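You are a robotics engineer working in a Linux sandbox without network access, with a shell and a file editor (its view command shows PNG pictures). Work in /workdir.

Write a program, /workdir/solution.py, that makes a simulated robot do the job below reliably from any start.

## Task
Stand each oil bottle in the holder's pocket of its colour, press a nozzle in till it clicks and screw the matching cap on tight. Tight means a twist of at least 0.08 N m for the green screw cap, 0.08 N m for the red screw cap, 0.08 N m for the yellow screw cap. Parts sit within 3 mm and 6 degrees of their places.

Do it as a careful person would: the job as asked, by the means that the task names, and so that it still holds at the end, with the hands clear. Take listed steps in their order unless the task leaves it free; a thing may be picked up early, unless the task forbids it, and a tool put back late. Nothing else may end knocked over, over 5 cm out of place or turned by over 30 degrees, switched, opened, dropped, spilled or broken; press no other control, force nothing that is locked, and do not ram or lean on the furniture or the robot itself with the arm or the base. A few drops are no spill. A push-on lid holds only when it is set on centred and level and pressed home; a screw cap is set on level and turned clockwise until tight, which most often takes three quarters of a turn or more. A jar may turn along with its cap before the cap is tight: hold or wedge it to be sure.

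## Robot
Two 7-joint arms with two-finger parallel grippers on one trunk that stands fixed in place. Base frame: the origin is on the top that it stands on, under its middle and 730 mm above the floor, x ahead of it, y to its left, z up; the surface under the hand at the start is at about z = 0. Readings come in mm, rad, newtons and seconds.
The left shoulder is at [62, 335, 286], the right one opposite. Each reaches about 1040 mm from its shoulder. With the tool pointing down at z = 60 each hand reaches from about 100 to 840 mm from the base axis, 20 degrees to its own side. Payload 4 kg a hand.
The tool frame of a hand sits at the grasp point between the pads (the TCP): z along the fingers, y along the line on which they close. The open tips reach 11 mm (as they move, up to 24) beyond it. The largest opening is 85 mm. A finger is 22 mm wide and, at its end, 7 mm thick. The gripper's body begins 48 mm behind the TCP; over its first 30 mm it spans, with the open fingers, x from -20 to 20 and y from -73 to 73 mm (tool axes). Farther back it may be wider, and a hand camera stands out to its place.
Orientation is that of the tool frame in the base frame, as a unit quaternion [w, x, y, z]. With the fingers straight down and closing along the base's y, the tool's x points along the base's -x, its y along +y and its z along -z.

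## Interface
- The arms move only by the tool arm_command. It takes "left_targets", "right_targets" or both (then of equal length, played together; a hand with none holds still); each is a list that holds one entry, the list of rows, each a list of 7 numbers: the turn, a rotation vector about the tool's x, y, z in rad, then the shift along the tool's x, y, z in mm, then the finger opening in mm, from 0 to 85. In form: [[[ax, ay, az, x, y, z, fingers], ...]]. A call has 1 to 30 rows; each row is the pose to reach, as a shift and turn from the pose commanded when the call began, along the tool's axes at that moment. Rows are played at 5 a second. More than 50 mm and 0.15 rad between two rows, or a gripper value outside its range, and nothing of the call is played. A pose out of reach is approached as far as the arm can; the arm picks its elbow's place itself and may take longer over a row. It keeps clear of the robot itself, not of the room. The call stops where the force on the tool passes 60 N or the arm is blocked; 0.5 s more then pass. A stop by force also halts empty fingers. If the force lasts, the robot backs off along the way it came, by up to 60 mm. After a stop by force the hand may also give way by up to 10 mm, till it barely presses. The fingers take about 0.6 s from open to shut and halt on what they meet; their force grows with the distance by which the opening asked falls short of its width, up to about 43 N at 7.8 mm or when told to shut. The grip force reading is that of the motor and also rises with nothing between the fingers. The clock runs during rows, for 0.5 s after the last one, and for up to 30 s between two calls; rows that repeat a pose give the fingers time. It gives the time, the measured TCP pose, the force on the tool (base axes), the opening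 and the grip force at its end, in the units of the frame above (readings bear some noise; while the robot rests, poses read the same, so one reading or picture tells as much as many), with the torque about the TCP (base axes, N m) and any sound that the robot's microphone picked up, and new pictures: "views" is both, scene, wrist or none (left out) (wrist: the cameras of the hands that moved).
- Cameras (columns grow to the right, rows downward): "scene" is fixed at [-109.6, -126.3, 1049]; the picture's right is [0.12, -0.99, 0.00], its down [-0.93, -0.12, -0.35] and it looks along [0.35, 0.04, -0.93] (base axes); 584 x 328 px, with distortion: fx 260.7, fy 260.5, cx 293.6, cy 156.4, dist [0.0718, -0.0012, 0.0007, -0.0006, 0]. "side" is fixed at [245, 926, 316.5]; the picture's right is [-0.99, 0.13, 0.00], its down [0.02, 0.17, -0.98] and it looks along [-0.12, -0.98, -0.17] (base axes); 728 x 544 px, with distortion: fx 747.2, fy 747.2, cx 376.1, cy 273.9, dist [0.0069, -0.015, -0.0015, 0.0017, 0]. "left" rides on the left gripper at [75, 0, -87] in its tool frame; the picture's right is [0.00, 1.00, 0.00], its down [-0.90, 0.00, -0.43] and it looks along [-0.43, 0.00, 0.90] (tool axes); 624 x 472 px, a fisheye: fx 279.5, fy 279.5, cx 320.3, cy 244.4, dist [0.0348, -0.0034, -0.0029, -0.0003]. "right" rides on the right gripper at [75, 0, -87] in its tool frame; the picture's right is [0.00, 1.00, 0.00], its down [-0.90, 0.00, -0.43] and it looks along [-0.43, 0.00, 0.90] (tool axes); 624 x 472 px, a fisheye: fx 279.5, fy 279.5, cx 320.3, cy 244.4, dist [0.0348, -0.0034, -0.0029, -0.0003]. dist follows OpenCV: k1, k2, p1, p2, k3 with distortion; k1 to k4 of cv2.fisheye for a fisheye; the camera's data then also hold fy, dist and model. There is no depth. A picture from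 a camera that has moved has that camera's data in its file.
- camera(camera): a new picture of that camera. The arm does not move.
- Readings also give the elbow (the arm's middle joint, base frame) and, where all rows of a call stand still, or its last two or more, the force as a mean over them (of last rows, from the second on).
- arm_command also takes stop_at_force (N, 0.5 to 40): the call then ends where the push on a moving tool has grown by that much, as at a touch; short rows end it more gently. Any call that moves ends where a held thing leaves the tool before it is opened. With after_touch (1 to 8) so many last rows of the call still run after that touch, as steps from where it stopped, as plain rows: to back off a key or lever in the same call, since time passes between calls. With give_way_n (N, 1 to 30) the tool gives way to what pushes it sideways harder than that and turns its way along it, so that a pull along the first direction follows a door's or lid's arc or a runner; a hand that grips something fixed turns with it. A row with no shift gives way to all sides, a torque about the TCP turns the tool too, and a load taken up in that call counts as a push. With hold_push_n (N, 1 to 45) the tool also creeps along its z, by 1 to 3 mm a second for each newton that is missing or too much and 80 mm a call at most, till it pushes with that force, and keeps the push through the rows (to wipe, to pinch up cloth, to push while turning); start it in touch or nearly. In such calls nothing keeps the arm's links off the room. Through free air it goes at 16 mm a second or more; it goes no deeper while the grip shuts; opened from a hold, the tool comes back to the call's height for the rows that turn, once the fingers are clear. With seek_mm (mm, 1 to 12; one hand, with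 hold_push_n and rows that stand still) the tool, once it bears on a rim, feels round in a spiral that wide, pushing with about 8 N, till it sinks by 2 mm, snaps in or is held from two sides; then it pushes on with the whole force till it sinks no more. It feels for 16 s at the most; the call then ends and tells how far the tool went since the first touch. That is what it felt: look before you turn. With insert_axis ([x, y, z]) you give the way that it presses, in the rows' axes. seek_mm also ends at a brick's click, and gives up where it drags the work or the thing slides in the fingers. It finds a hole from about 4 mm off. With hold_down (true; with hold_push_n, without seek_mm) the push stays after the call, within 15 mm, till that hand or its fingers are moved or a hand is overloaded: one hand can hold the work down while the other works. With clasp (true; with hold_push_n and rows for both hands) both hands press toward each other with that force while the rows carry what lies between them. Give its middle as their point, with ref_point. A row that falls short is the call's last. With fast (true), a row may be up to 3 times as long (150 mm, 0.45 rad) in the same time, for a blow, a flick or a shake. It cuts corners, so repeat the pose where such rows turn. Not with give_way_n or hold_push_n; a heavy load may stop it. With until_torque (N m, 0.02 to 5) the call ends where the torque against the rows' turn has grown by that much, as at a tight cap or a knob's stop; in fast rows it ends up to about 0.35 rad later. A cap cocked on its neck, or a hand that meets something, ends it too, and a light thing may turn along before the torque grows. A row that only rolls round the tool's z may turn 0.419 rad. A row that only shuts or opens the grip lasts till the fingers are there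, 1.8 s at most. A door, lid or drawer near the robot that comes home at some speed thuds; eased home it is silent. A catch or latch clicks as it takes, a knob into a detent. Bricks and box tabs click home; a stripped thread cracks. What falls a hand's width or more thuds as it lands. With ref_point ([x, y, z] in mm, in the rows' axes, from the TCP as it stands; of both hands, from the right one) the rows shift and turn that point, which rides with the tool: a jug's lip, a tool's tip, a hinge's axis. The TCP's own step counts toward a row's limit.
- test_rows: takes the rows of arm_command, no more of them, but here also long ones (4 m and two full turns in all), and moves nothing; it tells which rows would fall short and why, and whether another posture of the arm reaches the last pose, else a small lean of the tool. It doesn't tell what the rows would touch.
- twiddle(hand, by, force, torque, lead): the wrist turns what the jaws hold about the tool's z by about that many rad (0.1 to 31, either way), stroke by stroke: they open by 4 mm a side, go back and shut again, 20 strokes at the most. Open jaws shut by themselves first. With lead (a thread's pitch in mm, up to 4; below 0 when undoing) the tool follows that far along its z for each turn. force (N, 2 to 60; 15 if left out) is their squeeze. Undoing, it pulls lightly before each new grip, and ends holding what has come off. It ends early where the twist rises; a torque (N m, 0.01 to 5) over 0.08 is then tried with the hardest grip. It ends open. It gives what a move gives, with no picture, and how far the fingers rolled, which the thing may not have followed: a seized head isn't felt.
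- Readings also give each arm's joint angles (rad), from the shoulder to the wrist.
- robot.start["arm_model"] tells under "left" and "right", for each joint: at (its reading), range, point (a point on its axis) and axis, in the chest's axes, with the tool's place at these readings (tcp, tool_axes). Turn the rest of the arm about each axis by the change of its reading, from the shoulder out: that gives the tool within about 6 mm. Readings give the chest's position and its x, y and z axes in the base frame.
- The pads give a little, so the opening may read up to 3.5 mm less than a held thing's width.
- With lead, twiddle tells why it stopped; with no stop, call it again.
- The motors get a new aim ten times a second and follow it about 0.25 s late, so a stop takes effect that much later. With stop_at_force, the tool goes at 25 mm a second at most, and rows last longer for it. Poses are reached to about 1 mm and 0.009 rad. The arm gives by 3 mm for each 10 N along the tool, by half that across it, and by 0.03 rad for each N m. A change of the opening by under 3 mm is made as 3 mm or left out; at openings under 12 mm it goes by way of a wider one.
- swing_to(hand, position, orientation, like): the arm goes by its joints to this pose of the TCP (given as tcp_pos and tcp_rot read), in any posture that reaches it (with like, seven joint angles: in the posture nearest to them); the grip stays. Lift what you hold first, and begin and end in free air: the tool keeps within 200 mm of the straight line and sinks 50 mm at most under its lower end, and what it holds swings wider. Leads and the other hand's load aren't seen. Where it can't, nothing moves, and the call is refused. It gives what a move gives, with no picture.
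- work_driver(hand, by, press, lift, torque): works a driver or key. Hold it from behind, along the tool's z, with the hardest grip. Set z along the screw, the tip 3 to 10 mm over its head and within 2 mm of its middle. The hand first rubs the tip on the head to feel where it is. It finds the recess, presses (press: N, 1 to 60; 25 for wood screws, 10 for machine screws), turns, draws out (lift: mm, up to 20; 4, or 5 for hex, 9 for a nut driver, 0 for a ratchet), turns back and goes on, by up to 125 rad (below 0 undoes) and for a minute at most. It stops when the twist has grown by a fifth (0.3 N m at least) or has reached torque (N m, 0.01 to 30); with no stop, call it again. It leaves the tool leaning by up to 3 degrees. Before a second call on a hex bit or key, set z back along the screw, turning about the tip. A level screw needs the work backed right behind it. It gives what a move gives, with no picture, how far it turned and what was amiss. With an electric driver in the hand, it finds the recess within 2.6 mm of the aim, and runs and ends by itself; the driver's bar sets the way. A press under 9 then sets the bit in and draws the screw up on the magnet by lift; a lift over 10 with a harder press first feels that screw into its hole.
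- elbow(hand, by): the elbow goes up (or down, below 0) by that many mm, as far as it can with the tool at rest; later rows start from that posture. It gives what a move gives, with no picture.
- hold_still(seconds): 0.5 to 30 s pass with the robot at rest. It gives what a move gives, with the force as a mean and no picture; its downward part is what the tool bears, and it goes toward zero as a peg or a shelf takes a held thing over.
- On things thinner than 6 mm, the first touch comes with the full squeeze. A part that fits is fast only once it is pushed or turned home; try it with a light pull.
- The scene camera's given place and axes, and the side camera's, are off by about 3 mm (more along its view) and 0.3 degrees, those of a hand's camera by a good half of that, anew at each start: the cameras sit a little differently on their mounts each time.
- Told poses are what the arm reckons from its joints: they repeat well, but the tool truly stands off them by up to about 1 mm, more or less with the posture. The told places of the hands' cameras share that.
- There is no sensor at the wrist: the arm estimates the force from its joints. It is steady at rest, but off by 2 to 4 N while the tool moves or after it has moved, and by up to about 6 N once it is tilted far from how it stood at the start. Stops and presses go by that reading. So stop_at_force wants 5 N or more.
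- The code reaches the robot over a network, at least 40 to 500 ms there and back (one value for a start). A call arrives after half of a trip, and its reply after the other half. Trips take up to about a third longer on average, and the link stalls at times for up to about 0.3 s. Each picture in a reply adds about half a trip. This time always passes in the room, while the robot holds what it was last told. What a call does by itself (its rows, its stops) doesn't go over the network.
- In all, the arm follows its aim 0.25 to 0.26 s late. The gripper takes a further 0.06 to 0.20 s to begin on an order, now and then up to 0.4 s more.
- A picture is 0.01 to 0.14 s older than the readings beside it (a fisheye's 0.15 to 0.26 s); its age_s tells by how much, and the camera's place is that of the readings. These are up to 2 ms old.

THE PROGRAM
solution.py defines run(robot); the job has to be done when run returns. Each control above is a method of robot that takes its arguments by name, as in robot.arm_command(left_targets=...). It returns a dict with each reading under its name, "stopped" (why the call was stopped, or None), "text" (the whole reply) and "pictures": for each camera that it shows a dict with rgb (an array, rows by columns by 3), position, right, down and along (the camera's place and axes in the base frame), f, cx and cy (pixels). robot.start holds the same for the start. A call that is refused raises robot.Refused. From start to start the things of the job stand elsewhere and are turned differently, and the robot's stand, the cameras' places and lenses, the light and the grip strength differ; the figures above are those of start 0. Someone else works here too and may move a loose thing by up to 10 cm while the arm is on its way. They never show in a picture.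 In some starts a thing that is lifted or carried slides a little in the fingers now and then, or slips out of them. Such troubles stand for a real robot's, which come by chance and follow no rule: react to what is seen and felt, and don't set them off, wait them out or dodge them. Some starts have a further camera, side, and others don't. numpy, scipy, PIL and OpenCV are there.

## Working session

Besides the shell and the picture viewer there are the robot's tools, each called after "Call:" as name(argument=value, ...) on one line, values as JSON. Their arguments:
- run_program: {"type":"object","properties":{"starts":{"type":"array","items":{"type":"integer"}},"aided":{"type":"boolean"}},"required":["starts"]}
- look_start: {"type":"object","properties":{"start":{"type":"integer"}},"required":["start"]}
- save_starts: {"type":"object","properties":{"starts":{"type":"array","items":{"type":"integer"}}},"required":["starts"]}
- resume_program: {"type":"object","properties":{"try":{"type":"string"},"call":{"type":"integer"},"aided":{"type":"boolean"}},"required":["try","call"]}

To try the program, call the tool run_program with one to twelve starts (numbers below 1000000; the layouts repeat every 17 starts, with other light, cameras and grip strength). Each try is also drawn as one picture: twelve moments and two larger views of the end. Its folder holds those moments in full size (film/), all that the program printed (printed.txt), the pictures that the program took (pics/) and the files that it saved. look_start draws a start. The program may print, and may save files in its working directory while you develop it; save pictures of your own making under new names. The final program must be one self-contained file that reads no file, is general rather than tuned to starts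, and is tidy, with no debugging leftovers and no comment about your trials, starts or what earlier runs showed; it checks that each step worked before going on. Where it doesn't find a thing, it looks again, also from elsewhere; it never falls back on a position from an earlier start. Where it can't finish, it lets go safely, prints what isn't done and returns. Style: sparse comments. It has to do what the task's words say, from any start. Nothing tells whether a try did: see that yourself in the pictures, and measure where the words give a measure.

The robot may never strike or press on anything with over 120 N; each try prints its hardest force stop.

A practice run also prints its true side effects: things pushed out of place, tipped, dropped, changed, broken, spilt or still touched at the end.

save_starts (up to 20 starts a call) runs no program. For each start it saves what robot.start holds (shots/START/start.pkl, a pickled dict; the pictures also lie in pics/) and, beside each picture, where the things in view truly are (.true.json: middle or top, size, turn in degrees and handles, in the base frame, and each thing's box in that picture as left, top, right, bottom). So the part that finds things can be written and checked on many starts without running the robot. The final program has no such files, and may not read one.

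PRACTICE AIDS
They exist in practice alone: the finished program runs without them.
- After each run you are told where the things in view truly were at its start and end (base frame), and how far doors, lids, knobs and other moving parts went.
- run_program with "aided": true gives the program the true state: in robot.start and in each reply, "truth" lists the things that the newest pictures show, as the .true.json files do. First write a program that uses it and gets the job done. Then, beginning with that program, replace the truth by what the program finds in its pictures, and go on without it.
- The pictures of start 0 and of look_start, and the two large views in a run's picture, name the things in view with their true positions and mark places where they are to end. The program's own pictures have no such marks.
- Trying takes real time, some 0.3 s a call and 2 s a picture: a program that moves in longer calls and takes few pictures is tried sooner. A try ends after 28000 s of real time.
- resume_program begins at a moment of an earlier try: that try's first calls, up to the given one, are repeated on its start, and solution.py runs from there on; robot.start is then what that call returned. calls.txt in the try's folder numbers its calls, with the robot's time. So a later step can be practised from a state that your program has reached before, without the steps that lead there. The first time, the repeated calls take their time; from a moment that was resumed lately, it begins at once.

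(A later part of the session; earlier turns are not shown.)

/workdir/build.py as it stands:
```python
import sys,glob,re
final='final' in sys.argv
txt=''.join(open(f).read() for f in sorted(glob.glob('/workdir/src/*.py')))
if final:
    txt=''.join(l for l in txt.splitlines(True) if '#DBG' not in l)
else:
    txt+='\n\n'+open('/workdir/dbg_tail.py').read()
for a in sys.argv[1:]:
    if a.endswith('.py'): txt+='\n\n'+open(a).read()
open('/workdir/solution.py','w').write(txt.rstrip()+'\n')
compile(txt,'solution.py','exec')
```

Call:
run_program(starts=[100,101,102,103,104,105,106,107,108,109,110,111])

```text
start 100: the program ran to its end; ended at 990 s after 392 calls; force stops 0; side effects: none; picture: runs/025_start100/film.png
truly, at the start (base frame, mm): amla oil bottle middle [157.0, 228.0, 59.0], turned 140.0 degrees; hibiscus oil bottle middle [257.0, 315.0, 59.0], turned -47.0 degrees; sesame oil bottle middle [104.0, 49.0, 59.0], turned -113.0 degrees; white nozzle middle [140.0, -24.0, 9.0], turned 170.0 degrees; green screw cap middle [316.0, -96.0, 14.0], turned 66.0 degrees; white nozzle middle [61.0, -172.0, 9.0], turned 81.0 degrees; red screw cap middle [184.0, -199.0, 14.0], turned 106.0 degrees; white nozzle middle [127.0, -140.0, 9.0], turned 118.0 degrees; yellow screw cap middle [245.0, -216.0, 14.0], turned -5.0 degrees; leaflet middle [497.0, 2.0, 133.0], turned -93.0 degrees; spare carton middle [350.0, -600.0, 100.0], turned -83.0 degrees; nozzle stand middle [305.0, -285.0, 7.0], turned -90.0 degrees
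truly, at the end (base frame, mm): amla oil bottle middle [260.0, 64.0, 67.0], turned 90.0 degrees; hibiscus oil bottle middle [260.0, -20.0, 67.0], turned -94.0 degrees; sesame oil bottle middle [260.0, -105.0, 67.0], turned -92.0 degrees; white nozzle middle [260.0, 64.0, 132.0], turned -54.0 degrees; green screw cap middle [260.0, 64.0, 130.0], turned 77.0 degrees; white nozzle middle [260.0, -105.0, 132.0], turned -157.0 degrees; red screw cap middle [260.0, -20.0, 130.0], turned -154.0 degrees; white nozzle middle [260.0, -20.0, 132.0], turned -153.0 degrees; yellow screw cap middle [260.0, -105.0, 130.0], turned 27.0 degrees; spare carton middle [350.0, -600.0, 100.0], turned -83.0 degrees
All three bottles are in place, plugged and capped.

start 101: the program ran to its end; ended at 937 s after 415 calls; force stops 0; side effects: none; picture: runs/025_start101/film.png
truly, at the start (base frame, mm): amla oil bottle middle [241.0, 328.0, 59.0], turned 47.0 degrees; hibiscus oil bottle middle [357.0, 221.0, 59.0], turned -63.0 degrees; sesame oil bottle middle [90.0, 187.0, 59.0], turned -118.0 degrees; white nozzle middle [177.0, -86.0, 9.0], turned -2.0 degrees; green screw cap middle [192.0, -32.0, 14.0], turned -93.0 degrees; white nozzle middle [372.0, -119.0, 9.0], turned 8.0 degrees; red screw cap middle [138.0, -180.0, 14.0], turned 106.0 degrees; white nozzle middle [178.0, 101.0, 9.0], turned -100.0 degrees; yellow screw cap middle [116.0, 98.0, 14.0], turned -100.0 degrees; leaflet middle [542.0, 27.0, 133.0], turned -82.0 degrees; nozzle stand middle [305.0, -185.0, 7.0], turned -90.0 degrees
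truly, at the end (base frame, mm): amla oil bottle middle [260.0, 166.0, 67.0], turned 88.0 degrees; hibiscus oil bottle middle [260.0, 80.0, 67.0], turned -91.0 degrees; sesame oil bottle middle [260.0, -5.0, 67.0], turned -91.0 degrees; white nozzle middle [260.0, -5.0, 132.0], turned -161.0 degrees; green screw cap middle [260.0, 166.0, 130.0], turned -31.0 degrees; white nozzle middle [260.0, 166.0, 132.0], turned -65.0 degrees; red screw cap middle [260.0, 80.0, 130.0], turned -134.0 degrees; white nozzle middle [260.0, 80.0, 132.0], turned 179.0 degrees; yellow screw cap middle [260.0, -5.0, 130.0], turned -48.0 degrees; spare carton middle [350.0, -500.0, 100.0], turned -83.0 degrees
the red bottle slipped out of the right hand; trying again
All three bottles are in place, plugged and capped.

start 102: the program ran to its end; ended at 1425 s after 702 calls; force stops 0; side effects: none; picture: runs/025_start102/film.png
truly, at the start (base frame, mm): amla oil bottle middle [332.0, 322.0, 59.0], turned 144.0 degrees; hibiscus oil bottle middle [184.0, 268.0, 59.0], turned -3.0 degrees; sesame oil bottle middle [296.0, 65.0, 59.0], turned 18.0 degrees; white nozzle middle [63.0, -244.0, 9.0], turned 95.0 degrees; green screw cap middle [52.0, -82.0, 14.0], turned -163.0 degrees; white nozzle middle [85.0, 61.0, 9.0], turned 142.0 degrees; red screw cap middle [377.0, -260.0, 14.0], turned 72.0 degrees; white nozzle middle [182.0, -147.0, 9.0], turned 169.0 degrees; yellow screw cap middle [87.0, -176.0, 14.0], turned -114.0 degrees; leaflet middle [453.0, -2.0, 133.0], turned -95.0 degrees; nozzle stand middle [255.0, -235.0, 7.0], turned -90.0 degrees; spare carton middle [300.0, -550.0, 100.0], turned -83.0 degrees
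truly, at the end (base frame, mm): amla oil bottle middle [211.0, 115.0, 67.0], turned 90.0 degrees; hibiscus oil bottle middle [211.0, 31.0, 67.0], turned 89.0 degrees; sesame oil bottle middle [210.0, -55.0, 67.0], turned 88.0 degrees; white nozzle middle [210.0, -55.0, 132.0], turned -18.0 degrees; green screw cap middle [52.0, -82.0, 14.0], turned -163.0 degrees; white nozzle middle [211.0, 31.0, 132.0], turned 135.0 degrees; red screw cap middle [211.0, 31.0, 130.0], turned -16.0 degrees; white nozzle middle [212.0, 115.0, 136.0], turned 43.0 degrees; yellow screw cap middle [210.0, -55.0, 130.0], turned -153.0 degrees; spare carton middle [300.0, -550.0, 100.0], turned -83.0 degrees
the red bottle slipped out of the right hand; trying again
the nozzle on the green bottle is not yet home; trying again
the nozzle on the green bottle is not yet home; trying again
the nozzle on the green bottle is not yet home; trying again
the nozzle on the green bottle is not yet home; trying again
the nozzle on the green bottle is not yet home; trying again
the nozzle on the green bottle is not yet home; trying again
the nozzle on the green bottle is not yet home; trying again
the nozzle on the green bottle is not yet home; trying again
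the nozzle on the green bottle is not yet home; trying again
the nozzle on the green bottle is not yet home; trying again
Not done: the green bottle has no nozzle clicked in; the green bottle has no cap screwed tight

start 103: the program ran to its end; ended at 697 s after 302 calls; force stops 0; side effects: none; picture: runs/025_start103/film.png
truly, at the start (base frame, mm): amla oil bottle middle [109.0, -188.0, 59.0], turned -89.0 degrees; hibiscus oil bottle middle [312.0, -128.0, 59.0], turned -114.0 degrees; sesame oil bottle middle [119.0, -119.0, 59.0], turned -161.0 degrees; white nozzle middle [740.0, -52.0, 9.0], turned 97.0 degrees; green screw cap middle [675.0, -319.0, 14.0], turned 137.0 degrees; white nozzle middle [512.0, -146.0, 9.0], turned -138.0 degrees; red screw cap middle [434.0, -138.0, 14.0], turned -150.0 degrees; white nozzle middle [477.0, -207.0, 9.0], turned 11.0 degrees; yellow screw cap middle [470.0, 61.0, 14.0], turned 172.0 degrees; leaflet middle [461.0, 245.0, 133.0], turned -2.0 degrees; nozzle stand middle [685.0, 5.0, 7.0], turned 0.0 degrees
truly, at the end (base frame, mm): amla oil bottle middle [334.0, -40.0, 67.0], turned 179.0 degrees; hibiscus oil bottle middle [420.0, -40.0, 67.0], turned 179.0 degrees; sesame oil bottle middle [506.0, -40.0, 67.0], turned 180.0 degrees; white nozzle middle [740.0, -52.0, 9.0], turned 97.0 degrees; green screw cap middle [334.0, -40.0, 130.0], turned 148.0 degrees; white nozzle middle [420.0, -40.0, 132.0], turned 123.0 degrees; red screw cap middle [420.0, -40.0, 130.0], turned -77.0 degrees; white nozzle middle [334.0, -40.0, 132.0], turned -61.0 degrees; yellow screw cap middle [470.0, 61.0, 14.0], turned 172.0 degrees
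the white nozzle is not where it was; trying again
no way to take the white nozzle; trying again
no way to take the white nozzle; trying again
no way to take the white nozzle; trying again
no way to take the white nozzle; trying again
Not done: the yellow bottle has no nozzle clicked in; the yellow bottle has no cap screwed tight

start 104: the program ran to its end; ended at 1104 s after 438 calls; force stops 0; side effects: none; picture: runs/025_start104/film.png
truly, at the start (base frame, mm): amla oil bottle middle [193.0, 300.0, 59.0], turned 83.0 degrees; hibiscus oil bottle middle [300.0, 94.0, 59.0], turned 139.0 degrees; sesame oil bottle middle [103.0, -120.0, 59.0], turned -42.0 degrees; white nozzle middle [290.0, -269.0, 9.0], turned -47.0 degrees; green screw cap middle [381.0, -304.0, 14.0], turned 62.0 degrees; white nozzle middle [349.0, -80.0, 9.0], turned 149.0 degrees; red screw cap middle [201.0, -290.0, 14.0], turned -178.0 degrees; white nozzle middle [139.0, -187.0, 9.0], turned 52.0 degrees; yellow screw cap middle [197.0, -122.0, 14.0], turned -142.0 degrees; spare carton middle [350.0, -700.0, 100.0], turned -83.0 degrees; leaflet middle [548.0, -81.0, 133.0], turned -95.0 degrees; nozzle stand middle [305.0, -385.0, 7.0], turned -90.0 degrees
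truly, at the end (base frame, mm): amla oil bottle middle [260.0, -36.0, 67.0], turned 89.0 degrees; hibiscus oil bottle middle [260.0, -120.0, 67.0], turned 88.0 degrees; sesame oil bottle middle [260.0, -205.0, 67.0], turned -92.0 degrees; white nozzle middle [260.0, -36.0, 132.0], turned 9.0 degrees; green screw cap middle [260.0, -36.0, 130.0], turned -17.0 degrees; white nozzle middle [260.0, -120.0, 132.0], turned -18.0 degrees; red screw cap middle [260.0, -120.0, 130.0], turned 74.0 degrees; white nozzle middle [260.0, -205.0, 132.0], turned 2.0 degrees; yellow screw cap middle [260.0, -205.0, 130.0], turned 176.0 degrees; spare carton middle [350.0, -700.0, 100.0], turned -83.0 degrees; nozzle stand middle [305.0, -385.0, 7.0], turned -90.0 degrees
All three bottles are in place, plugged and capped.

start 105: the program ran to its end; ended at 872 s after 392 calls; force stops 0; side effects: none; picture: runs/025_start105/film.png
truly, at the start (base frame, mm): amla oil bottle middle [231.0, 206.0, 59.0], turned 132.0 degrees; hibiscus oil bottle middle [317.0, 247.0, 59.0], turned 99.0 degrees; sesame oil bottle middle [171.0, 84.0, 59.0], turned -20.0 degrees; white nozzle middle [370.0, -275.0, 9.0], turned -118.0 degrees; green screw cap middle [353.0, -179.0, 14.0], turned -34.0 degrees; white nozzle middle [336.0, -1.0, 9.0], turned -109.0 degrees; red screw cap middle [198.0, -102.0, 14.0], turned -158.0 degrees; white nozzle middle [154.0, -248.0, 9.0], turned 148.0 degrees; yellow screw cap middle [74.0, -122.0, 14.0], turned -37.0 degrees; leaflet middle [549.0, -22.0, 133.0], turned -94.0 degrees; nozzle stand middle [305.0, -285.0, 7.0], turned -90.0 degrees
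truly, at the end (base frame, mm): amla oil bottle middle [260.0, 64.0, 67.0], turned 89.0 degrees; hibiscus oil bottle middle [260.0, -20.0, 67.0], turned 89.0 degrees; sesame oil bottle middle [260.0, -105.0, 67.0], turned -93.0 degrees; white nozzle middle [260.0, -105.0, 132.0], turned 37.0 degrees; green screw cap middle [260.0, 64.0, 130.0], turned 44.0 degrees; white nozzle middle [260.0, 64.0, 132.0], turned -128.0 degrees; red screw cap middle [260.0, -20.0, 130.0], turned -144.0 degrees; white nozzle middle [260.0, -20.0, 132.0], turned -139.0 degrees; yellow screw cap middle [260.0, -105.0, 130.0], turned -170.0 degrees; spare carton middle [350.0, -600.0, 100.0], turned -83.0 degrees
the left hand missed the white nozzle; trying again
All three bottles are in place, plugged and capped.

start 106: the program ran to its end; ended at 936 s after 403 calls; force stops 0; side effects: none; picture: runs/025_start106/film.png
truly, at the start (base frame, mm): amla oil bottle middle [86.0, 207.0, 59.0], turned 91.0 degrees; hibiscus oil bottle middle [298.0, 399.0, 59.0], turned -107.0 degrees; sesame oil bottle middle [389.0, 446.0, 59.0], turned -88.0 degrees; white nozzle middle [317.0, 63.0, 9.0], turned -44.0 degrees; green screw cap middle [387.0, -29.0, 14.0], turned 47.0 degrees; white nozzle middle [156.0, 151.0, 9.0], turned -164.0 degrees; red screw cap middle [142.0, -265.0, 14.0], turned 17.0 degrees; white nozzle middle [113.0, -189.0, 9.0], turned -114.0 degrees; yellow screw cap middle [99.0, -37.0, 14.0], turned 136.0 degrees; leaflet middle [548.0, 52.0, 133.0], turned -97.0 degrees; nozzle stand middle [305.0, -185.0, 7.0], turned -90.0 degrees
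truly, at the end (base frame, mm): amla oil bottle middle [260.0, 165.0, 67.0], turned 89.0 degrees; hibiscus oil bottle middle [260.0, 80.0, 67.0], turned -91.0 degrees; sesame oil bottle middle [260.0, -5.0, 67.0], turned -90.0 degrees; white nozzle middle [260.0, 80.0, 132.0], turned 145.0 degrees; green screw cap middle [260.0, 165.0, 130.0], turned -17.0 degrees; white nozzle middle [260.0, 165.0, 132.0], turned 179.0 degrees; red screw cap middle [260.0, 80.0, 130.0], turned 20.0 degrees; white nozzle middle [260.0, -5.0, 132.0], turned -180.0 degrees; yellow screw cap middle [260.0, -5.0, 130.0], turned -165.0 degrees; spare carton middle [350.0, -500.0, 100.0], turned -83.0 degrees
the green cap is not where it was; trying again
swing_to was refused: it found no way there; nothing moved; trying again
All three bottles are in place, plugged and capped.

start 107: the program ran to its end; ended at 1163 s after 480 calls; force stops 1, the hardest at 60 N; side effects: ho hibiscus nozzle on the floor; picture: runs/025_start107/film.png
truly, at the start (base frame, mm): amla oil bottle middle [22.0, 217.0, 59.0], turned -54.0 degrees; hibiscus oil bottle middle [209.0, 498.0, 59.0], turned -43.0 degrees; sesame oil bottle middle [87.0, 133.0, 59.0], turned 130.0 degrees; white nozzle middle [167.0, 131.0, 9.0], turned -158.0 degrees; green screw cap middle [167.0, -147.0, 14.0], turned -178.0 degrees; white nozzle middle [156.0, -319.0, 9.0], turned 23.0 degrees; red screw cap middle [244.0, -186.0, 14.0], turned -37.0 degrees; white nozzle middle [171.0, -68.0, 9.0], turned 125.0 degrees; yellow screw cap middle [347.0, 198.0, 14.0], turned 14.0 degrees; leaflet middle [496.0, 70.0, 133.0], turned -88.0 degrees; nozzle stand middle [305.0, -185.0, 7.0],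 turned -90.0 degrees
truly, at the end (base frame, mm): amla oil bottle middle [260.0, 166.0, 67.0], turned -91.0 degrees; hibiscus oil bottle middle [260.0, 80.0, 67.0], turned -89.0 degrees; sesame oil bottle middle [259.0, -5.0, 67.0], turned 90.0 degrees; white nozzle middle [260.0, 166.0, 132.0], turned -143.0 degrees; green screw cap middle [260.0, 166.0, 130.0], turned -105.0 degrees; white nozzle middle [370.0, 67.0, -721.0], turned 9.0 degrees; red screw cap middle [260.0, 80.0, 130.0], turned -135.0 degrees; white nozzle middle [260.0, 80.0, 132.0], turned -135.0 degrees; yellow screw cap middle [347.0, 198.0, 14.0], turned 14.0 degrees; spare carton middle [350.0, -500.0, 100.0], turned -83.0 degrees
the left hand did not get to the white nozzle; trying again
the left arm can't make that move; trying again
the white nozzle slipped out of the left hand; trying again
Not done: the yellow bottle has no nozzle clicked in; the yellow bottle has no cap screwed tight

start 108: the program ran to its end; ended at 846 s after 351 calls; force stops 0; side effects: none; picture: runs/025_start108/film.png
truly, at the start (base frame, mm): amla oil bottle middle [174.0, 358.0, 59.0], turned -47.0 degrees; hibiscus oil bottle middle [352.0, 428.0, 59.0], turned -27.0 degrees; sesame oil bottle middle [346.0, 310.0, 59.0], turned 70.0 degrees; white nozzle middle [173.0, -73.0, 9.0], turned 151.0 degrees; green screw cap middle [137.0, 129.0, 14.0], turned -162.0 degrees; white nozzle middle [75.0, -101.0, 9.0], turned -57.0 degrees; red screw cap middle [377.0, 19.0, 14.0], turned 91.0 degrees; white nozzle middle [251.0, -72.0, 9.0], turned 121.0 degrees; yellow screw cap middle [406.0, 110.0, 14.0], turned -133.0 degrees; leaflet middle [555.0, 110.0, 133.0],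 turned -87.0 degrees; nozzle stand middle [305.0, -135.0, 7.0], turned -90.0 degrees
truly, at the end (base frame, mm): amla oil bottle middle [260.0, 216.0, 67.0], turned -92.0 degrees; hibiscus oil bottle middle [261.0, 131.0, 67.0], turned -90.0 degrees; sesame oil bottle middle [260.0, 46.0, 67.0], turned 89.0 degrees; white nozzle middle [261.0, 131.0, 132.0], turned -98.0 degrees; green screw cap middle [260.0, 216.0, 130.0], turned -168.0 degrees; white nozzle middle [260.0, 46.0, 132.0], turned 26.0 degrees; red screw cap middle [261.0, 131.0, 130.0], turned 16.0 degrees; white nozzle middle [260.0, 216.0, 132.0], turned 57.0 degrees; yellow screw cap middle [260.0, 46.0, 130.0], turned -151.0 degrees; spare carton middle [350.0, -450.0, 100.0], turned -83.0 degrees
All three bottles are in place, plugged and capped.

start 109: the program ran to its end; ended at 951 s after 358 calls; force stops 0; side effects: none; picture: runs/025_start109/film.png
truly, at the start (base frame, mm): amla oil bottle middle [337.0, 370.0, 59.0], turned 113.0 degrees; hibiscus oil bottle middle [349.0, 216.0, 59.0], turned 103.0 degrees; sesame oil bottle middle [173.0, 304.0, 59.0], turned 143.0 degrees; white nozzle middle [369.0, 291.0, 9.0], turned 29.0 degrees; green screw cap middle [195.0, 197.0, 14.0], turned -135.0 degrees; white nozzle middle [168.0, 81.0, 9.0], turned 69.0 degrees; red screw cap middle [371.0, 47.0, 14.0], turned 69.0 degrees; white nozzle middle [198.0, 6.0, 9.0], turned 26.0 degrees; yellow screw cap middle [395.0, 133.0, 14.0], turned 50.0 degrees; leaflet middle [543.0, 240.0, 133.0], turned -92.0 degrees; nozzle stand middle [305.0, -85.0, 7.0], turned -90.0 degrees
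truly, at the end (base frame, mm): amla oil bottle middle [260.0, 264.0, 67.0], turned 89.0 degrees; hibiscus oil bottle middle [260.0, 180.0, 67.0], turned 87.0 degrees; sesame oil bottle middle [260.0, 95.0, 67.0], turned 87.0 degrees; white nozzle middle [260.0, 180.0, 132.0], turned 16.0 degrees; green screw cap middle [260.0, 264.0, 130.0], turned -138.0 degrees; white nozzle middle [260.0, 95.0, 132.0], turned -162.0 degrees; red screw cap middle [260.0, 180.0, 130.0], turned 26.0 degrees; white nozzle middle [260.0, 264.0, 132.0], turned 59.0 degrees; yellow screw cap middle [260.0, 95.0, 130.0], turned 27.0 degrees; spare carton middle [350.0, -400.0, 100.0], turned -83.0 degrees
All three bottles are in place, plugged and capped.

start 110: the program ran to its end; ended at 1000 s after 407 calls; force stops 0; side effects: none; picture: runs/025_start110/film.png
truly, at the start (base frame, mm): amla oil bottle middle [314.0, 273.0, 59.0], turned -138.0 degrees; hibiscus oil bottle middle [172.0, 328.0, 59.0], turned -151.0 degrees; sesame oil bottle middle [127.0, 188.0, 59.0], turned -80.0 degrees; white nozzle middle [61.0, 68.0, 9.0], turned 59.0 degrees; green screw cap middle [114.0, 107.0, 14.0], turned 67.0 degrees; white nozzle middle [303.0, 188.0, 9.0], turned 76.0 degrees; red screw cap middle [196.0, -71.0, 14.0], turned 154.0 degrees; white nozzle middle [59.0, -182.0, 9.0], turned -156.0 degrees; yellow screw cap middle [308.0, 37.0, 14.0], turned -99.0 degrees; leaflet middle [487.0, 131.0, 133.0], turned -86.0 degrees; nozzle stand middle [255.0, -135.0, 7.0], turned -90.0 degrees
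truly, at the end (base frame, mm): amla oil bottle middle [210.0, 216.0, 67.0], turned -91.0 degrees; hibiscus oil bottle middle [210.0, 129.0, 67.0], turned 89.0 degrees; sesame oil bottle middle [210.0, 45.0, 67.0], turned -92.0 degrees; white nozzle middle [210.0, 45.0, 132.0], turned -21.0 degrees; green screw cap middle [210.0, 216.0, 130.0], turned -165.0 degrees; white nozzle middle [210.0, 129.0, 132.0], turned -39.0 degrees; red screw cap middle [210.0, 129.0, 130.0], turned 163.0 degrees; white nozzle middle [210.0, 216.0, 132.0], turned -166.0 degrees; yellow screw cap middle [210.0, 45.0, 130.0], turned -45.0 degrees; spare carton middle [300.0, -450.0, 100.0], turned -83.0 degrees
All three bottles are in place, plugged and capped.

start 111: the program ran to its end; ended at 858 s after 402 calls; force stops 0; side effects: none; picture: runs/025_start111/film.png
truly, at the start (base frame, mm): amla oil bottle middle [371.0, -14.0, 59.0], turned -139.0 degrees; hibiscus oil bottle middle [195.0, 82.0, 59.0], turned 29.0 degrees; sesame oil bottle middle [113.0, 47.0, 59.0], turned -25.0 degrees; white nozzle middle [393.0, -77.0, 9.0], turned -58.0 degrees; green screw cap middle [156.0, -344.0, 14.0], turned 93.0 degrees; white nozzle middle [334.0, -156.0, 9.0], turned -54.0 degrees; red screw cap middle [195.0, -230.0, 14.0], turned 121.0 degrees; white nozzle middle [157.0, -116.0, 9.0], turned -12.0 degrees; yellow screw cap middle [145.0, -35.0, 14.0], turned 140.0 degrees; leaflet middle [555.0, -32.0, 133.0], turned -86.0 degrees; spare carton middle [350.0, -600.0, 100.0], turned -83.0 degrees; nozzle stand middle [305.0, -285.0, 7.0], turned -90.0 degrees
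truly, at the end (base frame, mm): amla oil bottle middle [260.0, 64.0, 67.0], turned -90.0 degrees; hibiscus oil bottle middle [261.0, -20.0, 67.0], turned 89.0 degrees; sesame oil bottle middle [260.0, -104.0, 67.0], turned -91.0 degrees; white nozzle middle [261.0, -20.0, 132.0], turned -145.0 degrees; green screw cap middle [260.0, 64.0, 130.0], turned -13.0 degrees; white nozzle middle [260.0, -104.0, 132.0], turned -154.0 degrees; red screw cap middle [261.0, -20.0, 130.0], turned -150.0 degrees; white nozzle middle [260.0, 64.0, 132.0], turned 44.0 degrees; yellow screw cap middle [260.0, -104.0, 130.0], turned -166.0 degrees; spare carton middle [350.0, -600.0, 100.0], turned -83.0 degrees
the left hand did not get to the green cap; trying again
the left arm can't make that move; trying again
the left arm can't make that move; trying again
the left arm can't make that move; trying again
the green cap is not where it was; trying again
All three bottles are in place, plugged and capped.
```

```bash
cd /workdir; ls runs/025_start107 runs/025_start107/pics | head -30; head -5 runs/025_start107/calls.txt; grep -n -i "stop" runs/025_start107/calls.txt | cut -c1-200 | head -30
```

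```text
runs/025_start107:
calls.txt
film
film.png
pics
printed.txt
solution.py

runs/025_start107/pics:
000_left.json
000_left.png
000_right.json
000_right.png
000_scene.json
000_scene.png
000_side.json
000_side.png
009_scene.json
009_scene.png
011_left.json
011_left.png
013_right.json
013_right.png
018_left.json
018_left.png
022_left.json
022_left.png
027_left.json
027_left.png
032_left.json
1 3.9 s swing_to
2 7.0 s swing_to
3 10.0 s swing_to
4 12.4 s swing_to
5 14.8 s swing_to
```

View /workdir/runs/025_start107/film.png

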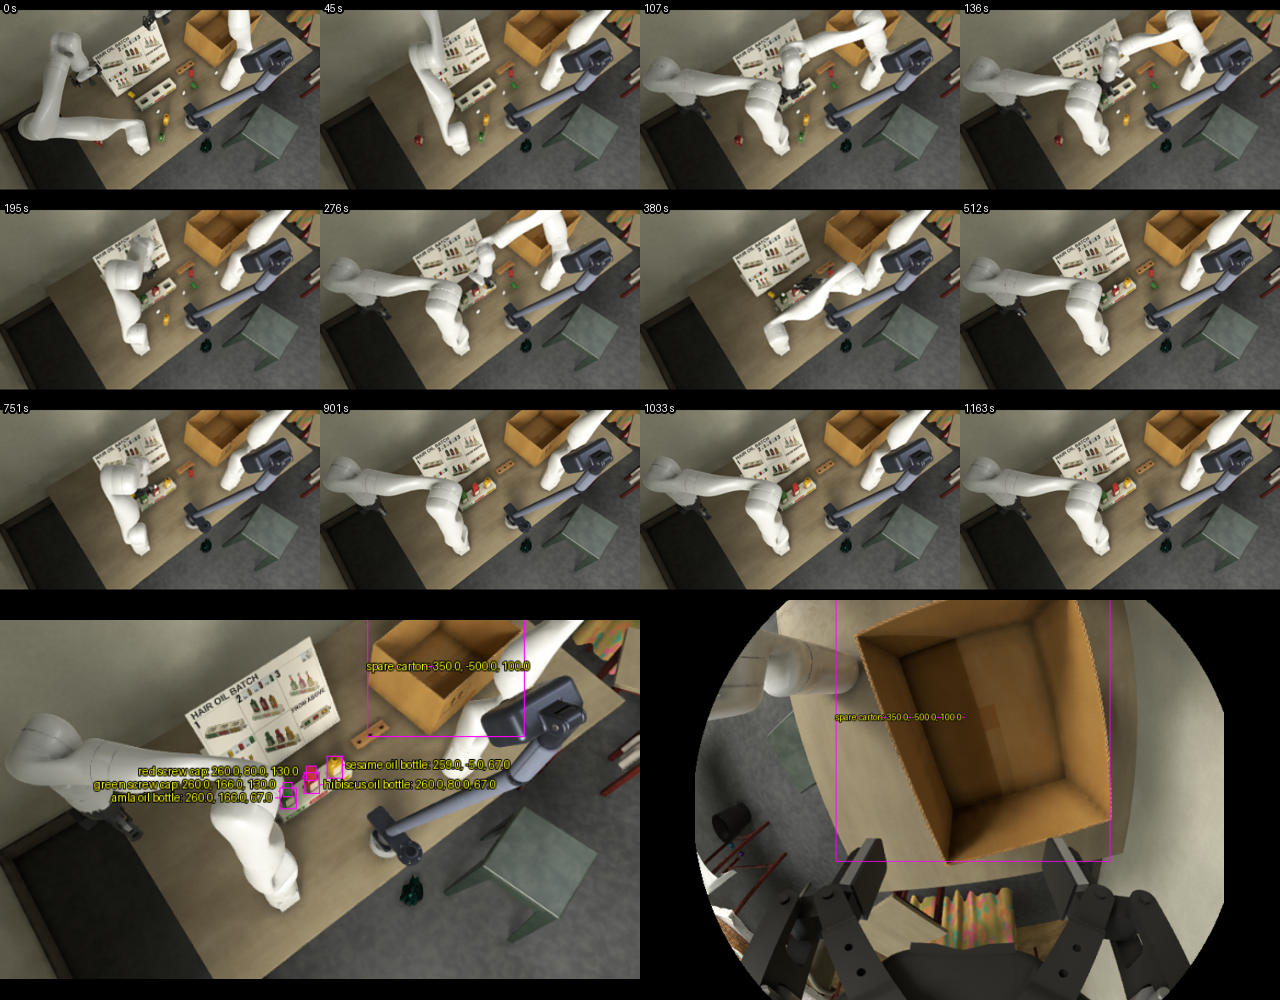

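```bash
cd /workdir && python3 build.py && echo ok
```

```text
ok
```

Call:
run_program(starts=[102,103,107,112,113,114,115,116,117,118,119,120], aided=true)

```text
start 102: the program ran to its end; ended at 1335 s after 664 calls; force stops 0; side effects: none; picture: runs/026_start102/film.png
truly, at the start (base frame, mm): amla oil bottle middle [332.0, 322.0, 59.0], turned 144.0 degrees; hibiscus oil bottle middle [184.0, 268.0, 59.0], turned -3.0 degrees; sesame oil bottle middle [296.0, 65.0, 59.0], turned 18.0 degrees; white nozzle middle [63.0, -244.0, 9.0], turned 95.0 degrees; green screw cap middle [52.0, -82.0, 14.0], turned -163.0 degrees; white nozzle middle [85.0, 61.0, 9.0], turned 142.0 degrees; red screw cap middle [377.0, -260.0, 14.0], turned 72.0 degrees; white nozzle middle [182.0, -147.0, 9.0], turned 169.0 degrees; yellow screw cap middle [87.0, -176.0, 14.0], turned -114.0 degrees; leaflet middle [453.0, -2.0, 133.0], turned -95.0 degrees; nozzle stand middle [255.0, -235.0, 7.0], turned -90.0 degrees; spare carton middle [300.0, -550.0, 100.0], turned -83.0 degrees
truly, at the end (base frame, mm): amla oil bottle middle [211.0, 115.0, 67.0], turned 90.0 degrees; hibiscus oil bottle middle [210.0, 30.0, 67.0], turned -92.0 degrees; sesame oil bottle middle [210.0, -55.0, 67.0], turned 89.0 degrees; white nozzle middle [210.0, -55.0, 132.0], turned -3.0 degrees; green screw cap middle [52.0, -82.0, 14.0], turned -163.0 degrees; white nozzle middle [210.0, 30.0, 132.0], turned -71.0 degrees; red screw cap middle [210.0, 30.0, 130.0], turned -16.0 degrees; white nozzle middle [214.0, 116.0, 135.0], turned 46.0 degrees; yellow screw cap middle [210.0, -55.0, 130.0], turned -152.0 degrees; spare carton middle [300.0, -550.0, 100.0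], turned -83.0 degrees
 home; trying again | the nozzle on the green bottle is not yet home; trying again | the nozzle on the green bottle is not yet home; trying again | the nozzle on the green bottle is not yet home; trying again | the nozzle on the green bottle is not yet home; trying again | the nozzle on the green bottle is not yet home; trying again | the nozzle on the green bottle is not yet home; trying again | the nozzle on the green bottle is not yet home; trying again | no way to take the red cap; trying again | Not done: the green bottle has no nozzle clicked in; the green bottle has no cap screwed tight | real 1205

start 103: the program ran to its end; ended at 871 s after 381 calls; force stops 0; side effects: none; picture: runs/026_start103/film.png
truly, at the start (base frame, mm): amla oil bottle middle [109.0, -188.0, 59.0], turned -89.0 degrees; hibiscus oil bottle middle [312.0, -128.0, 59.0], turned -114.0 degrees; sesame oil bottle middle [119.0, -119.0, 59.0], turned -161.0 degrees; white nozzle middle [740.0, -52.0, 9.0], turned 97.0 degrees; green screw cap middle [675.0, -319.0, 14.0], turned 137.0 degrees; white nozzle middle [512.0, -146.0, 9.0], turned -138.0 degrees; red screw cap middle [434.0, -138.0, 14.0], turned -150.0 degrees; white nozzle middle [477.0, -207.0, 9.0], turned 11.0 degrees; yellow screw cap middle [470.0, 61.0, 14.0], turned 172.0 degrees; leaflet middle [461.0, 245.0, 133.0], turned -2.0 degrees; nozzle stand middle [685.0, 5.0, 7.0], turned 0.0 degrees
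truly, at the end (base frame, mm): amla oil bottle middle [335.0, -40.0, 67.0], turned 179.0 degrees; hibiscus oil bottle middle [420.0, -40.0, 67.0], turned 179.0 degrees; sesame oil bottle middle [505.0, -40.0, 67.0], turned 179.0 degrees; white nozzle middle [505.0, -40.0, 132.0], turned -50.0 degrees; green screw cap middle [335.0, -40.0, 130.0], turned 147.0 degrees; white nozzle middle [335.0, -40.0, 132.0], turned 144.0 degrees; red screw cap middle [420.0, -40.0, 130.0], turned -79.0 degrees; white nozzle middle [420.0, -40.0, 132.0], turned -62.0 degrees; yellow screw cap middle [505.0, -40.0, 130.0], turned -83.0 degrees
All three bottles are in place, plugged and capped. | real 871

start 107: the program ran to its end; ended at 1007 s after 442 calls; force stops 0; side effects: none; picture: runs/026_start107/film.png
truly, at the start (base frame, mm): amla oil bottle middle [22.0, 217.0, 59.0], turned -54.0 degrees; hibiscus oil bottle middle [209.0, 498.0, 59.0], turned -43.0 degrees; sesame oil bottle middle [87.0, 133.0, 59.0], turned 130.0 degrees; white nozzle middle [167.0, 131.0, 9.0], turned -158.0 degrees; green screw cap middle [167.0, -147.0, 14.0], turned -178.0 degrees; white nozzle middle [156.0, -319.0, 9.0], turned 23.0 degrees; red screw cap middle [244.0, -186.0, 14.0], turned -37.0 degrees; white nozzle middle [171.0, -68.0, 9.0], turned 125.0 degrees; yellow screw cap middle [347.0, 198.0, 14.0], turned 14.0 degrees; leaflet middle [496.0, 70.0, 133.0], turned -88.0 degrees; nozzle stand middle [305.0, -185.0, 7.0], turned -90.0 degrees
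truly, at the end (base frame, mm): amla oil bottle middle [260.0, 165.0, 67.0], turned -91.0 degrees; hibiscus oil bottle middle [260.0, 81.0, 67.0], turned -92.0 degrees; sesame oil bottle middle [260.0, -5.0, 67.0], turned 88.0 degrees; white nozzle middle [260.0, 165.0, 132.0], turned -145.0 degrees; green screw cap middle [260.0, 165.0, 130.0], turned -106.0 degrees; white nozzle middle [260.0, -5.0, 132.0], turned -165.0 degrees; red screw cap middle [260.0, 81.0, 130.0], turned -107.0 degrees; white nozzle middle [260.0, 81.0, 132.0], turned -137.0 degrees; yellow screw cap middle [260.0, -5.0, 130.0], turned 38.0 degrees; spare carton middle [350.0, -500.0, 100.0], turned -83.0 degrees
the left hand did not get to the white nozzle; trying again | the left hand did not get to the white nozzle; trying again | All three bottles are in place, plugged and capped. | real 1011

start 112: the program ran to its end; ended at 896 s after 414 calls; force stops 0; side effects: none; picture: runs/026_start112/film.png
truly, at the start (base frame, mm): amla oil bottle middle [82.0, 138.0, 59.0], turned 97.0 degrees; hibiscus oil bottle middle [327.0, 216.0, 59.0], turned 100.0 degrees; sesame oil bottle middle [382.0, 142.0, 59.0], turned -92.0 degrees; white nozzle middle [226.0, -229.0, 9.0], turned -139.0 degrees; green screw cap middle [416.0, -295.0, 14.0], turned 50.0 degrees; white nozzle middle [63.0, -82.0, 9.0], turned 47.0 degrees; red screw cap middle [399.0, -133.0, 14.0], turned -106.0 degrees; white nozzle middle [82.0, -234.0, 9.0], turned -4.0 degrees; yellow screw cap middle [375.0, 29.0, 14.0], turned 62.0 degrees; leaflet middle [555.0, -31.0, 133.0], turned -93.0 degrees; nozzle stand middle [305.0, -285.0, 7.0], turned -90.0 degrees
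truly, at the end (base frame, mm): amla oil bottle middle [260.0, 65.0, 67.0], turned 90.0 degrees; hibiscus oil bottle middle [260.0, -20.0, 67.0], turned 87.0 degrees; sesame oil bottle middle [260.0, -104.0, 67.0], turned -92.0 degrees; white nozzle middle [260.0, -104.0, 131.0], turned -160.0 degrees; green screw cap middle [260.0, 65.0, 130.0], turned 29.0 degrees; white nozzle middle [260.0, -20.0, 132.0], turned 178.0 degrees; red screw cap middle [260.0, -20.0, 130.0], turned -153.0 degrees; white nozzle middle [260.0, 65.0, 132.0], turned 18.0 degrees; yellow screw cap middle [260.0, -104.0, 130.0], turned 32.0 degrees; spare carton middle [350.0, -600.0, 100.0], turned -83.0 degrees
the white nozzle is not where it was; trying again | the white nozzle is not where it was; trying again | the white nozzle is not where it was; trying again | the white nozzle is not where it was; trying again | the white nozzle is not where it was; trying again | All three bottles are in place, plugged and capped. | real 933

start 113: the program ran to its end; ended at 869 s after 375 calls; force stops 0; side effects: none; picture: runs/026_start113/film.png
truly, at the start (base frame, mm): amla oil bottle middle [350.0, 486.0, 59.0], turned 90.0 degrees; hibiscus oil bottle middle [183.0, 264.0, 59.0], turned -96.0 degrees; sesame oil bottle middle [327.0, 386.0, 59.0], turned -61.0 degrees; white nozzle middle [376.0, 226.0, 9.0], turned 96.0 degrees; green screw cap middle [39.0, 80.0, 14.0], turned -88.0 degrees; white nozzle middle [170.0, 65.0, 9.0], turned 23.0 degrees; red screw cap middle [434.0, 11.0, 14.0], turned 41.0 degrees; white nozzle middle [309.0, 182.0, 9.0], turned -145.0 degrees; yellow screw cap middle [355.0, 44.0, 14.0], turned -117.0 degrees;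 nozzle stand middle [305.0, -85.0, 7.0], turned -90.0 degrees; leaflet middle [555.0, 279.0, 133.0], turned -82.0 degrees
truly, at the end (base frame, mm): amla oil bottle middle [260.0, 265.0, 67.0], turned 89.0 degrees; hibiscus oil bottle middle [260.0, 180.0, 67.0], turned -92.0 degrees; sesame oil bottle middle [260.0, 95.0, 67.0], turned -91.0 degrees; white nozzle middle [260.0, 265.0, 132.0], turned -51.0 degrees; green screw cap middle [260.0, 265.0, 130.0], turned -162.0 degrees; white nozzle middle [260.0, 180.0, 132.0], turned 132.0 degrees; red screw cap middle [260.0, 180.0, 130.0], turned -33.0 degrees; white nozzle middle [260.0, 95.0, 132.0], turned -135.0 degrees; yellow screw cap middle [260.0, 95.0, 130.0], turned -40.0 degrees; spare carton middle [350.0, -400.0, 100.0], turned -83.0 degrees
All three bottles are in place, plugged and capped. | real 882

start 114: the program ran to its end; ended at 729 s after 323 calls; force stops 0; side effects: none; picture: runs/026_start114/film.png
truly, at the start (base frame, mm): amla oil bottle middle [160.0, 98.0, 59.0], turned 91.0 degrees; hibiscus oil bottle middle [220.0, 308.0, 59.0], turned 5.0 degrees; sesame oil bottle middle [277.0, 311.0, 59.0], turned 82.0 degrees; white nozzle middle [329.0, 51.0, 9.0], turned -98.0 degrees; green screw cap middle [167.0, -154.0, 14.0], turned -159.0 degrees; white nozzle middle [272.0, 86.0, 9.0], turned -178.0 degrees; red screw cap middle [280.0, -19.0, 14.0], turned -37.0 degrees; white nozzle middle [414.0, -51.0, 9.0], turned -54.0 degrees; yellow screw cap middle [45.0, -129.0, 14.0], turned 77.0 degrees; leaflet middle [505.0, 228.0, 133.0], turned -89.0 degrees; nozzle stand middle [255.0, -135.0, 7.0], turned -90.0 degrees; spare carton middle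 [300.0, -450.0, 100.0], turned -83.0 degrees
truly, at the end (base frame, mm): amla oil bottle middle [210.0, 214.0, 67.0], turned 89.0 degrees; hibiscus oil bottle middle [210.0, 130.0, 67.0], turned 89.0 degrees; sesame oil bottle middle [386.0, 284.0, 14.0], turned -178.0 degrees; white nozzle middle [210.0, 214.0, 132.0], turned -91.0 degrees; green screw cap middle [210.0, 214.0, 130.0], turned -62.0 degrees; white nozzle middle [321.0, 141.0, 9.0], turned -178.0 degrees; red screw cap middle [210.0, 130.0, 130.0], turned -48.0 degrees; white nozzle middle [210.0, 130.0, 132.0], turned -49.0 degrees; yellow screw cap middle [45.0, -129.0, 14.0], turned 77.0 degrees; spare carton middle [300.0, -450.0, 100.0], turned -83.0 degrees
the yellow bottle slipped out of the right hand; trying again | no way to take the yellow bottle; trying again | no way to take the yellow bottle; trying again | no way to take the yellow bottle; trying again | no way to take the yellow bottle; trying again | Not done: the yellow bottle is not in its pocket; the yellow bottle has no nozzle clicked in; the yellow bottle has no cap screwed tight | real 775

start 115: the program ran to its end; ended at 1093 s after 476 calls; force stops 0; side effects: none; picture: runs/026_start115/film.png
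truly, at the start (base frame, mm): amla oil bottle middle [160.0, 368.0, 59.0], turned 5.0 degrees; hibiscus oil bottle middle [73.0, 440.0, 59.0], turned -72.0 degrees; sesame oil bottle middle [354.0, 362.0, 59.0], turned -98.0 degrees; white nozzle middle [343.0, 105.0, 9.0], turned 104.0 degrees; green screw cap middle [197.0, -29.0, 14.0], turned -174.0 degrees; white nozzle middle [332.0, 196.0, 9.0], turned -113.0 degrees; red screw cap middle [184.0, 160.0, 14.0], turned -81.0 degrees; white nozzle middle [92.0, 74.0, 9.0], turned 32.0 degrees; yellow screw cap middle [58.0, -101.0, 14.0], turned -105.0 degrees; nozzle stand middle [305.0, -85.0, 7.0], turned -90.0 degrees; leaflet middle [548.0, 268.0, 133.0], turned -87.0 degrees
truly, at the end (base frame, mm): amla oil bottle middle [260.0, 265.0, 67.0], turned -92.0 degrees; hibiscus oil bottle middle [260.0, 180.0, 67.0], turned -92.0 degrees; sesame oil bottle middle [260.0, 96.0, 67.0], turned -91.0 degrees; white nozzle middle [260.0, 265.0, 132.0], turned -142.0 degrees; green screw cap middle [260.0, 265.0, 130.0], turned -149.0 degrees; red screw cap middle [260.0, 180.0, 130.0], turned -174.0 degrees; white nozzle middle [260.0, 180.0, 132.0], turned 163.0 degrees; yellow screw cap middle [260.0, 96.0, 130.0], turned -46.0 degrees; spare carton middle [350.0, -400.0, 100.0], turned -83.0 degrees
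the nozzle on the red bottle is not yet home; trying again | All three bottles are in place, plugged and capped. | real 1051

start 116: the program ran to its end; ended at 976 s after 398 calls; force stops 0; side effects: none; picture: runs/026_start116/film.png
truly, at the start (base frame, mm): amla oil bottle middle [286.0, 18.0, 59.0], turned -89.0 degrees; hibiscus oil bottle middle [196.0, 225.0, 59.0], turned 140.0 degrees; sesame oil bottle middle [311.0, 410.0, 59.0], turned 50.0 degrees; white nozzle middle [147.0, -125.0, 9.0], turned 38.0 degrees; green screw cap middle [15.0, -235.0, 14.0], turned -107.0 degrees; white nozzle middle [80.0, -28.0, 9.0], turned 81.0 degrees; red screw cap middle [351.0, -127.0, 14.0], turned 159.0 degrees; white nozzle middle [290.0, -130.0, 9.0], turned -58.0 degrees; yellow screw cap middle [109.0, 25.0, 14.0], turned 127.0 degrees; leaflet middle [443.0, 129.0, 133.0], turned -84.0 degrees; nozzle stand middle [255.0, -235.0, 7.0], turned -90.0 degrees
truly, at the end (base frame, mm): amla oil bottle middle [210.0, 115.0, 67.0], turned -91.0 degrees; hibiscus oil bottle middle [210.0, 30.0, 67.0], turned 89.0 degrees; sesame oil bottle middle [210.0, -55.0, 67.0], turned 88.0 degrees; white nozzle middle [210.0, 30.0, 132.0], turned -10.0 degrees; green screw cap middle [210.0, 115.0, 130.0], turned -46.0 degrees; white nozzle middle [210.0, 115.0, 132.0], turned -73.0 degrees; red screw cap middle [210.0, 30.0, 130.0], turned 137.0 degrees; white nozzle middle [210.0, -55.0, 132.0], turned -32.0 degrees; yellow screw cap middle [210.0, -55.0, 130.0], turned -140.0 degrees; spare carton middle [300.0, -550.0, 100.0], turned -83.0 degrees
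the white nozzle is not where it was; trying again | All three bottles are in place, plugged and capped. | real 1004

start 117: the program ran to its end; ended at 944 s after 388 calls; force stops 0; side effects: none; picture: runs/026_start117/film.png
truly, at the start (base frame, mm): amla oil bottle middle [157.0, 228.0, 59.0], turned 140.0 degrees; hibiscus oil bottle middle [257.0, 315.0, 59.0], turned -47.0 degrees; sesame oil bottle middle [104.0, 49.0, 59.0], turned -113.0 degrees; white nozzle middle [140.0, -24.0, 9.0], turned 170.0 degrees; green screw cap middle [316.0, -96.0, 14.0], turned 66.0 degrees; white nozzle middle [61.0, -172.0, 9.0], turned 81.0 degrees; red screw cap middle [184.0, -199.0, 14.0], turned 106.0 degrees; white nozzle middle [127.0, -140.0, 9.0], turned 118.0 degrees; yellow screw cap middle [245.0, -216.0, 14.0], turned -5.0 degrees; leaflet middle [497.0, 2.0, 133.0], turned -93.0 degrees; nozzle stand middle [305.0, -285.0, 7.0], turned -90.0 degrees; spare carton middle [350.0, -600.0, 100.0], turned -83.0 degrees
truly, at the end (base frame, mm): amla oil bottle middle [260.0, 65.0, 67.0], turned 88.0 degrees; hibiscus oil bottle middle [260.0, -20.0, 67.0], turned -92.0 degrees; sesame oil bottle middle [260.0, -105.0, 67.0], turned -91.0 degrees; green screw cap middle [260.0, 65.0, 130.0], turned 57.0 degrees; white nozzle middle [260.0, -105.0, 132.0], turned -158.0 degrees; red screw cap middle [260.0, -20.0, 130.0], turned -153.0 degrees; yellow screw cap middle [260.0, -105.0, 130.0], turned 13.0 degrees; spare carton middle [350.0, -600.0, 100.0], turned -83.0 degrees
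All three bottles are in place, plugged and capped. | real 928

start 118: the program ran to its end; ended at 1261 s after 608 calls; force stops 0; side effects: none; picture: runs/026_start118/film.png
truly, at the start (base frame, mm): amla oil bottle middle [241.0, 328.0, 59.0], turned 47.0 degrees; hibiscus oil bottle middle [357.0, 221.0, 59.0], turned -63.0 degrees; sesame oil bottle middle [90.0, 187.0, 59.0], turned -118.0 degrees; white nozzle middle [177.0, -86.0, 9.0], turned -2.0 degrees; green screw cap middle [192.0, -32.0, 14.0], turned -93.0 degrees; white nozzle middle [372.0, -119.0, 9.0], turned 8.0 degrees; red screw cap middle [138.0, -180.0, 14.0], turned 106.0 degrees; white nozzle middle [178.0, 101.0, 9.0], turned -100.0 degrees; yellow screw cap middle [116.0, 98.0, 14.0], turned -100.0 degrees; leaflet middle [542.0, 27.0, 133.0], turned -82.0 degrees; nozzle stand middle [305.0, -185.0, 7.0], turned -90.0 degrees
truly, at the end (base frame, mm): amla oil bottle middle [260.0, 164.0, 67.0], turned 89.0 degrees; hibiscus oil bottle middle [260.0, 80.0, 67.0], turned -90.0 degrees; sesame oil bottle middle [259.0, -4.0, 67.0], turned -90.0 degrees; white nozzle middle [260.0, 164.0, 132.0], turned 33.0 degrees; green screw cap middle [260.0, 164.0, 130.0], turned -118.0 degrees; white nozzle middle [260.0, 80.0, 132.0], turned -155.0 degrees; red screw cap middle [260.0, 80.0, 130.0], turned 74.0 degrees; white nozzle middle [257.0, -3.0, 135.0], turned 162.0 degrees; yellow screw cap middle [116.0, 98.0, 14.0], turned -100.0 degrees; spare carton middle [350.0, -500.0, 100.0], turned -83.0 degrees
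le on the yellow bottle is not yet home; trying again | the nozzle on the yellow bottle is not yet home; trying again | the nozzle on the yellow bottle is not yet home; trying again | the nozzle on the yellow bottle is not yet home; trying again | the nozzle on the yellow bottle is not yet home; trying again | the nozzle on the yellow bottle is not yet home; trying again | the nozzle on the yellow bottle is not yet home; trying again | the nozzle on the yellow bottle is not yet home; trying again | Not done: the yellow bottle has no nozzle clicked in; the yellow bottle has no cap screwed tight | real 1141

start 119: the simulator could not run this start; take another

start 120: the program ran to its end; ended at 877 s after 397 calls; force stops 0; side effects: none; picture: runs/026_start120/film.png
truly, at the start (base frame, mm): amla oil bottle middle [109.0, -188.0, 59.0], turned -89.0 degrees; hibiscus oil bottle middle [312.0, -128.0, 59.0], turned -114.0 degrees; sesame oil bottle middle [119.0, -119.0, 59.0], turned -161.0 degrees; white nozzle middle [740.0, -52.0, 9.0], turned 97.0 degrees; green screw cap middle [675.0, -319.0, 14.0], turned 137.0 degrees; white nozzle middle [512.0, -146.0, 9.0], turned -138.0 degrees; red screw cap middle [434.0, -138.0, 14.0], turned -150.0 degrees; white nozzle middle [477.0, -207.0, 9.0], turned 11.0 degrees; yellow screw cap middle [470.0, 61.0, 14.0], turned 172.0 degrees; leaflet middle [461.0, 245.0, 133.0], turned -2.0 degrees; nozzle stand middle [685.0, 5.0, 7.0], turned 0.0 degrees
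truly, at the end (base frame, mm): amla oil bottle middle [335.0, -40.0, 67.0], turned 178.0 degrees; hibiscus oil bottle middle [419.0, -40.0, 67.0], turned 178.0 degrees; sesame oil bottle middle [505.0, -40.0, 67.0], turned 179.0 degrees; white nozzle middle [505.0, -40.0, 132.0], turned 143.0 degrees; green screw cap middle [335.0, -40.0, 130.0], turned 143.0 degrees; white nozzle middle [419.0, -40.0, 132.0], turned 130.0 degrees; red screw cap middle [419.0, -40.0, 130.0], turned -78.0 degrees; white nozzle middle [335.0, -40.0, 132.0], turned 58.0 degrees; yellow screw cap middle [505.0, -40.0, 130.0], turned -66.0 degrees
All three bottles are in place, plugged and capped. | real 919
```

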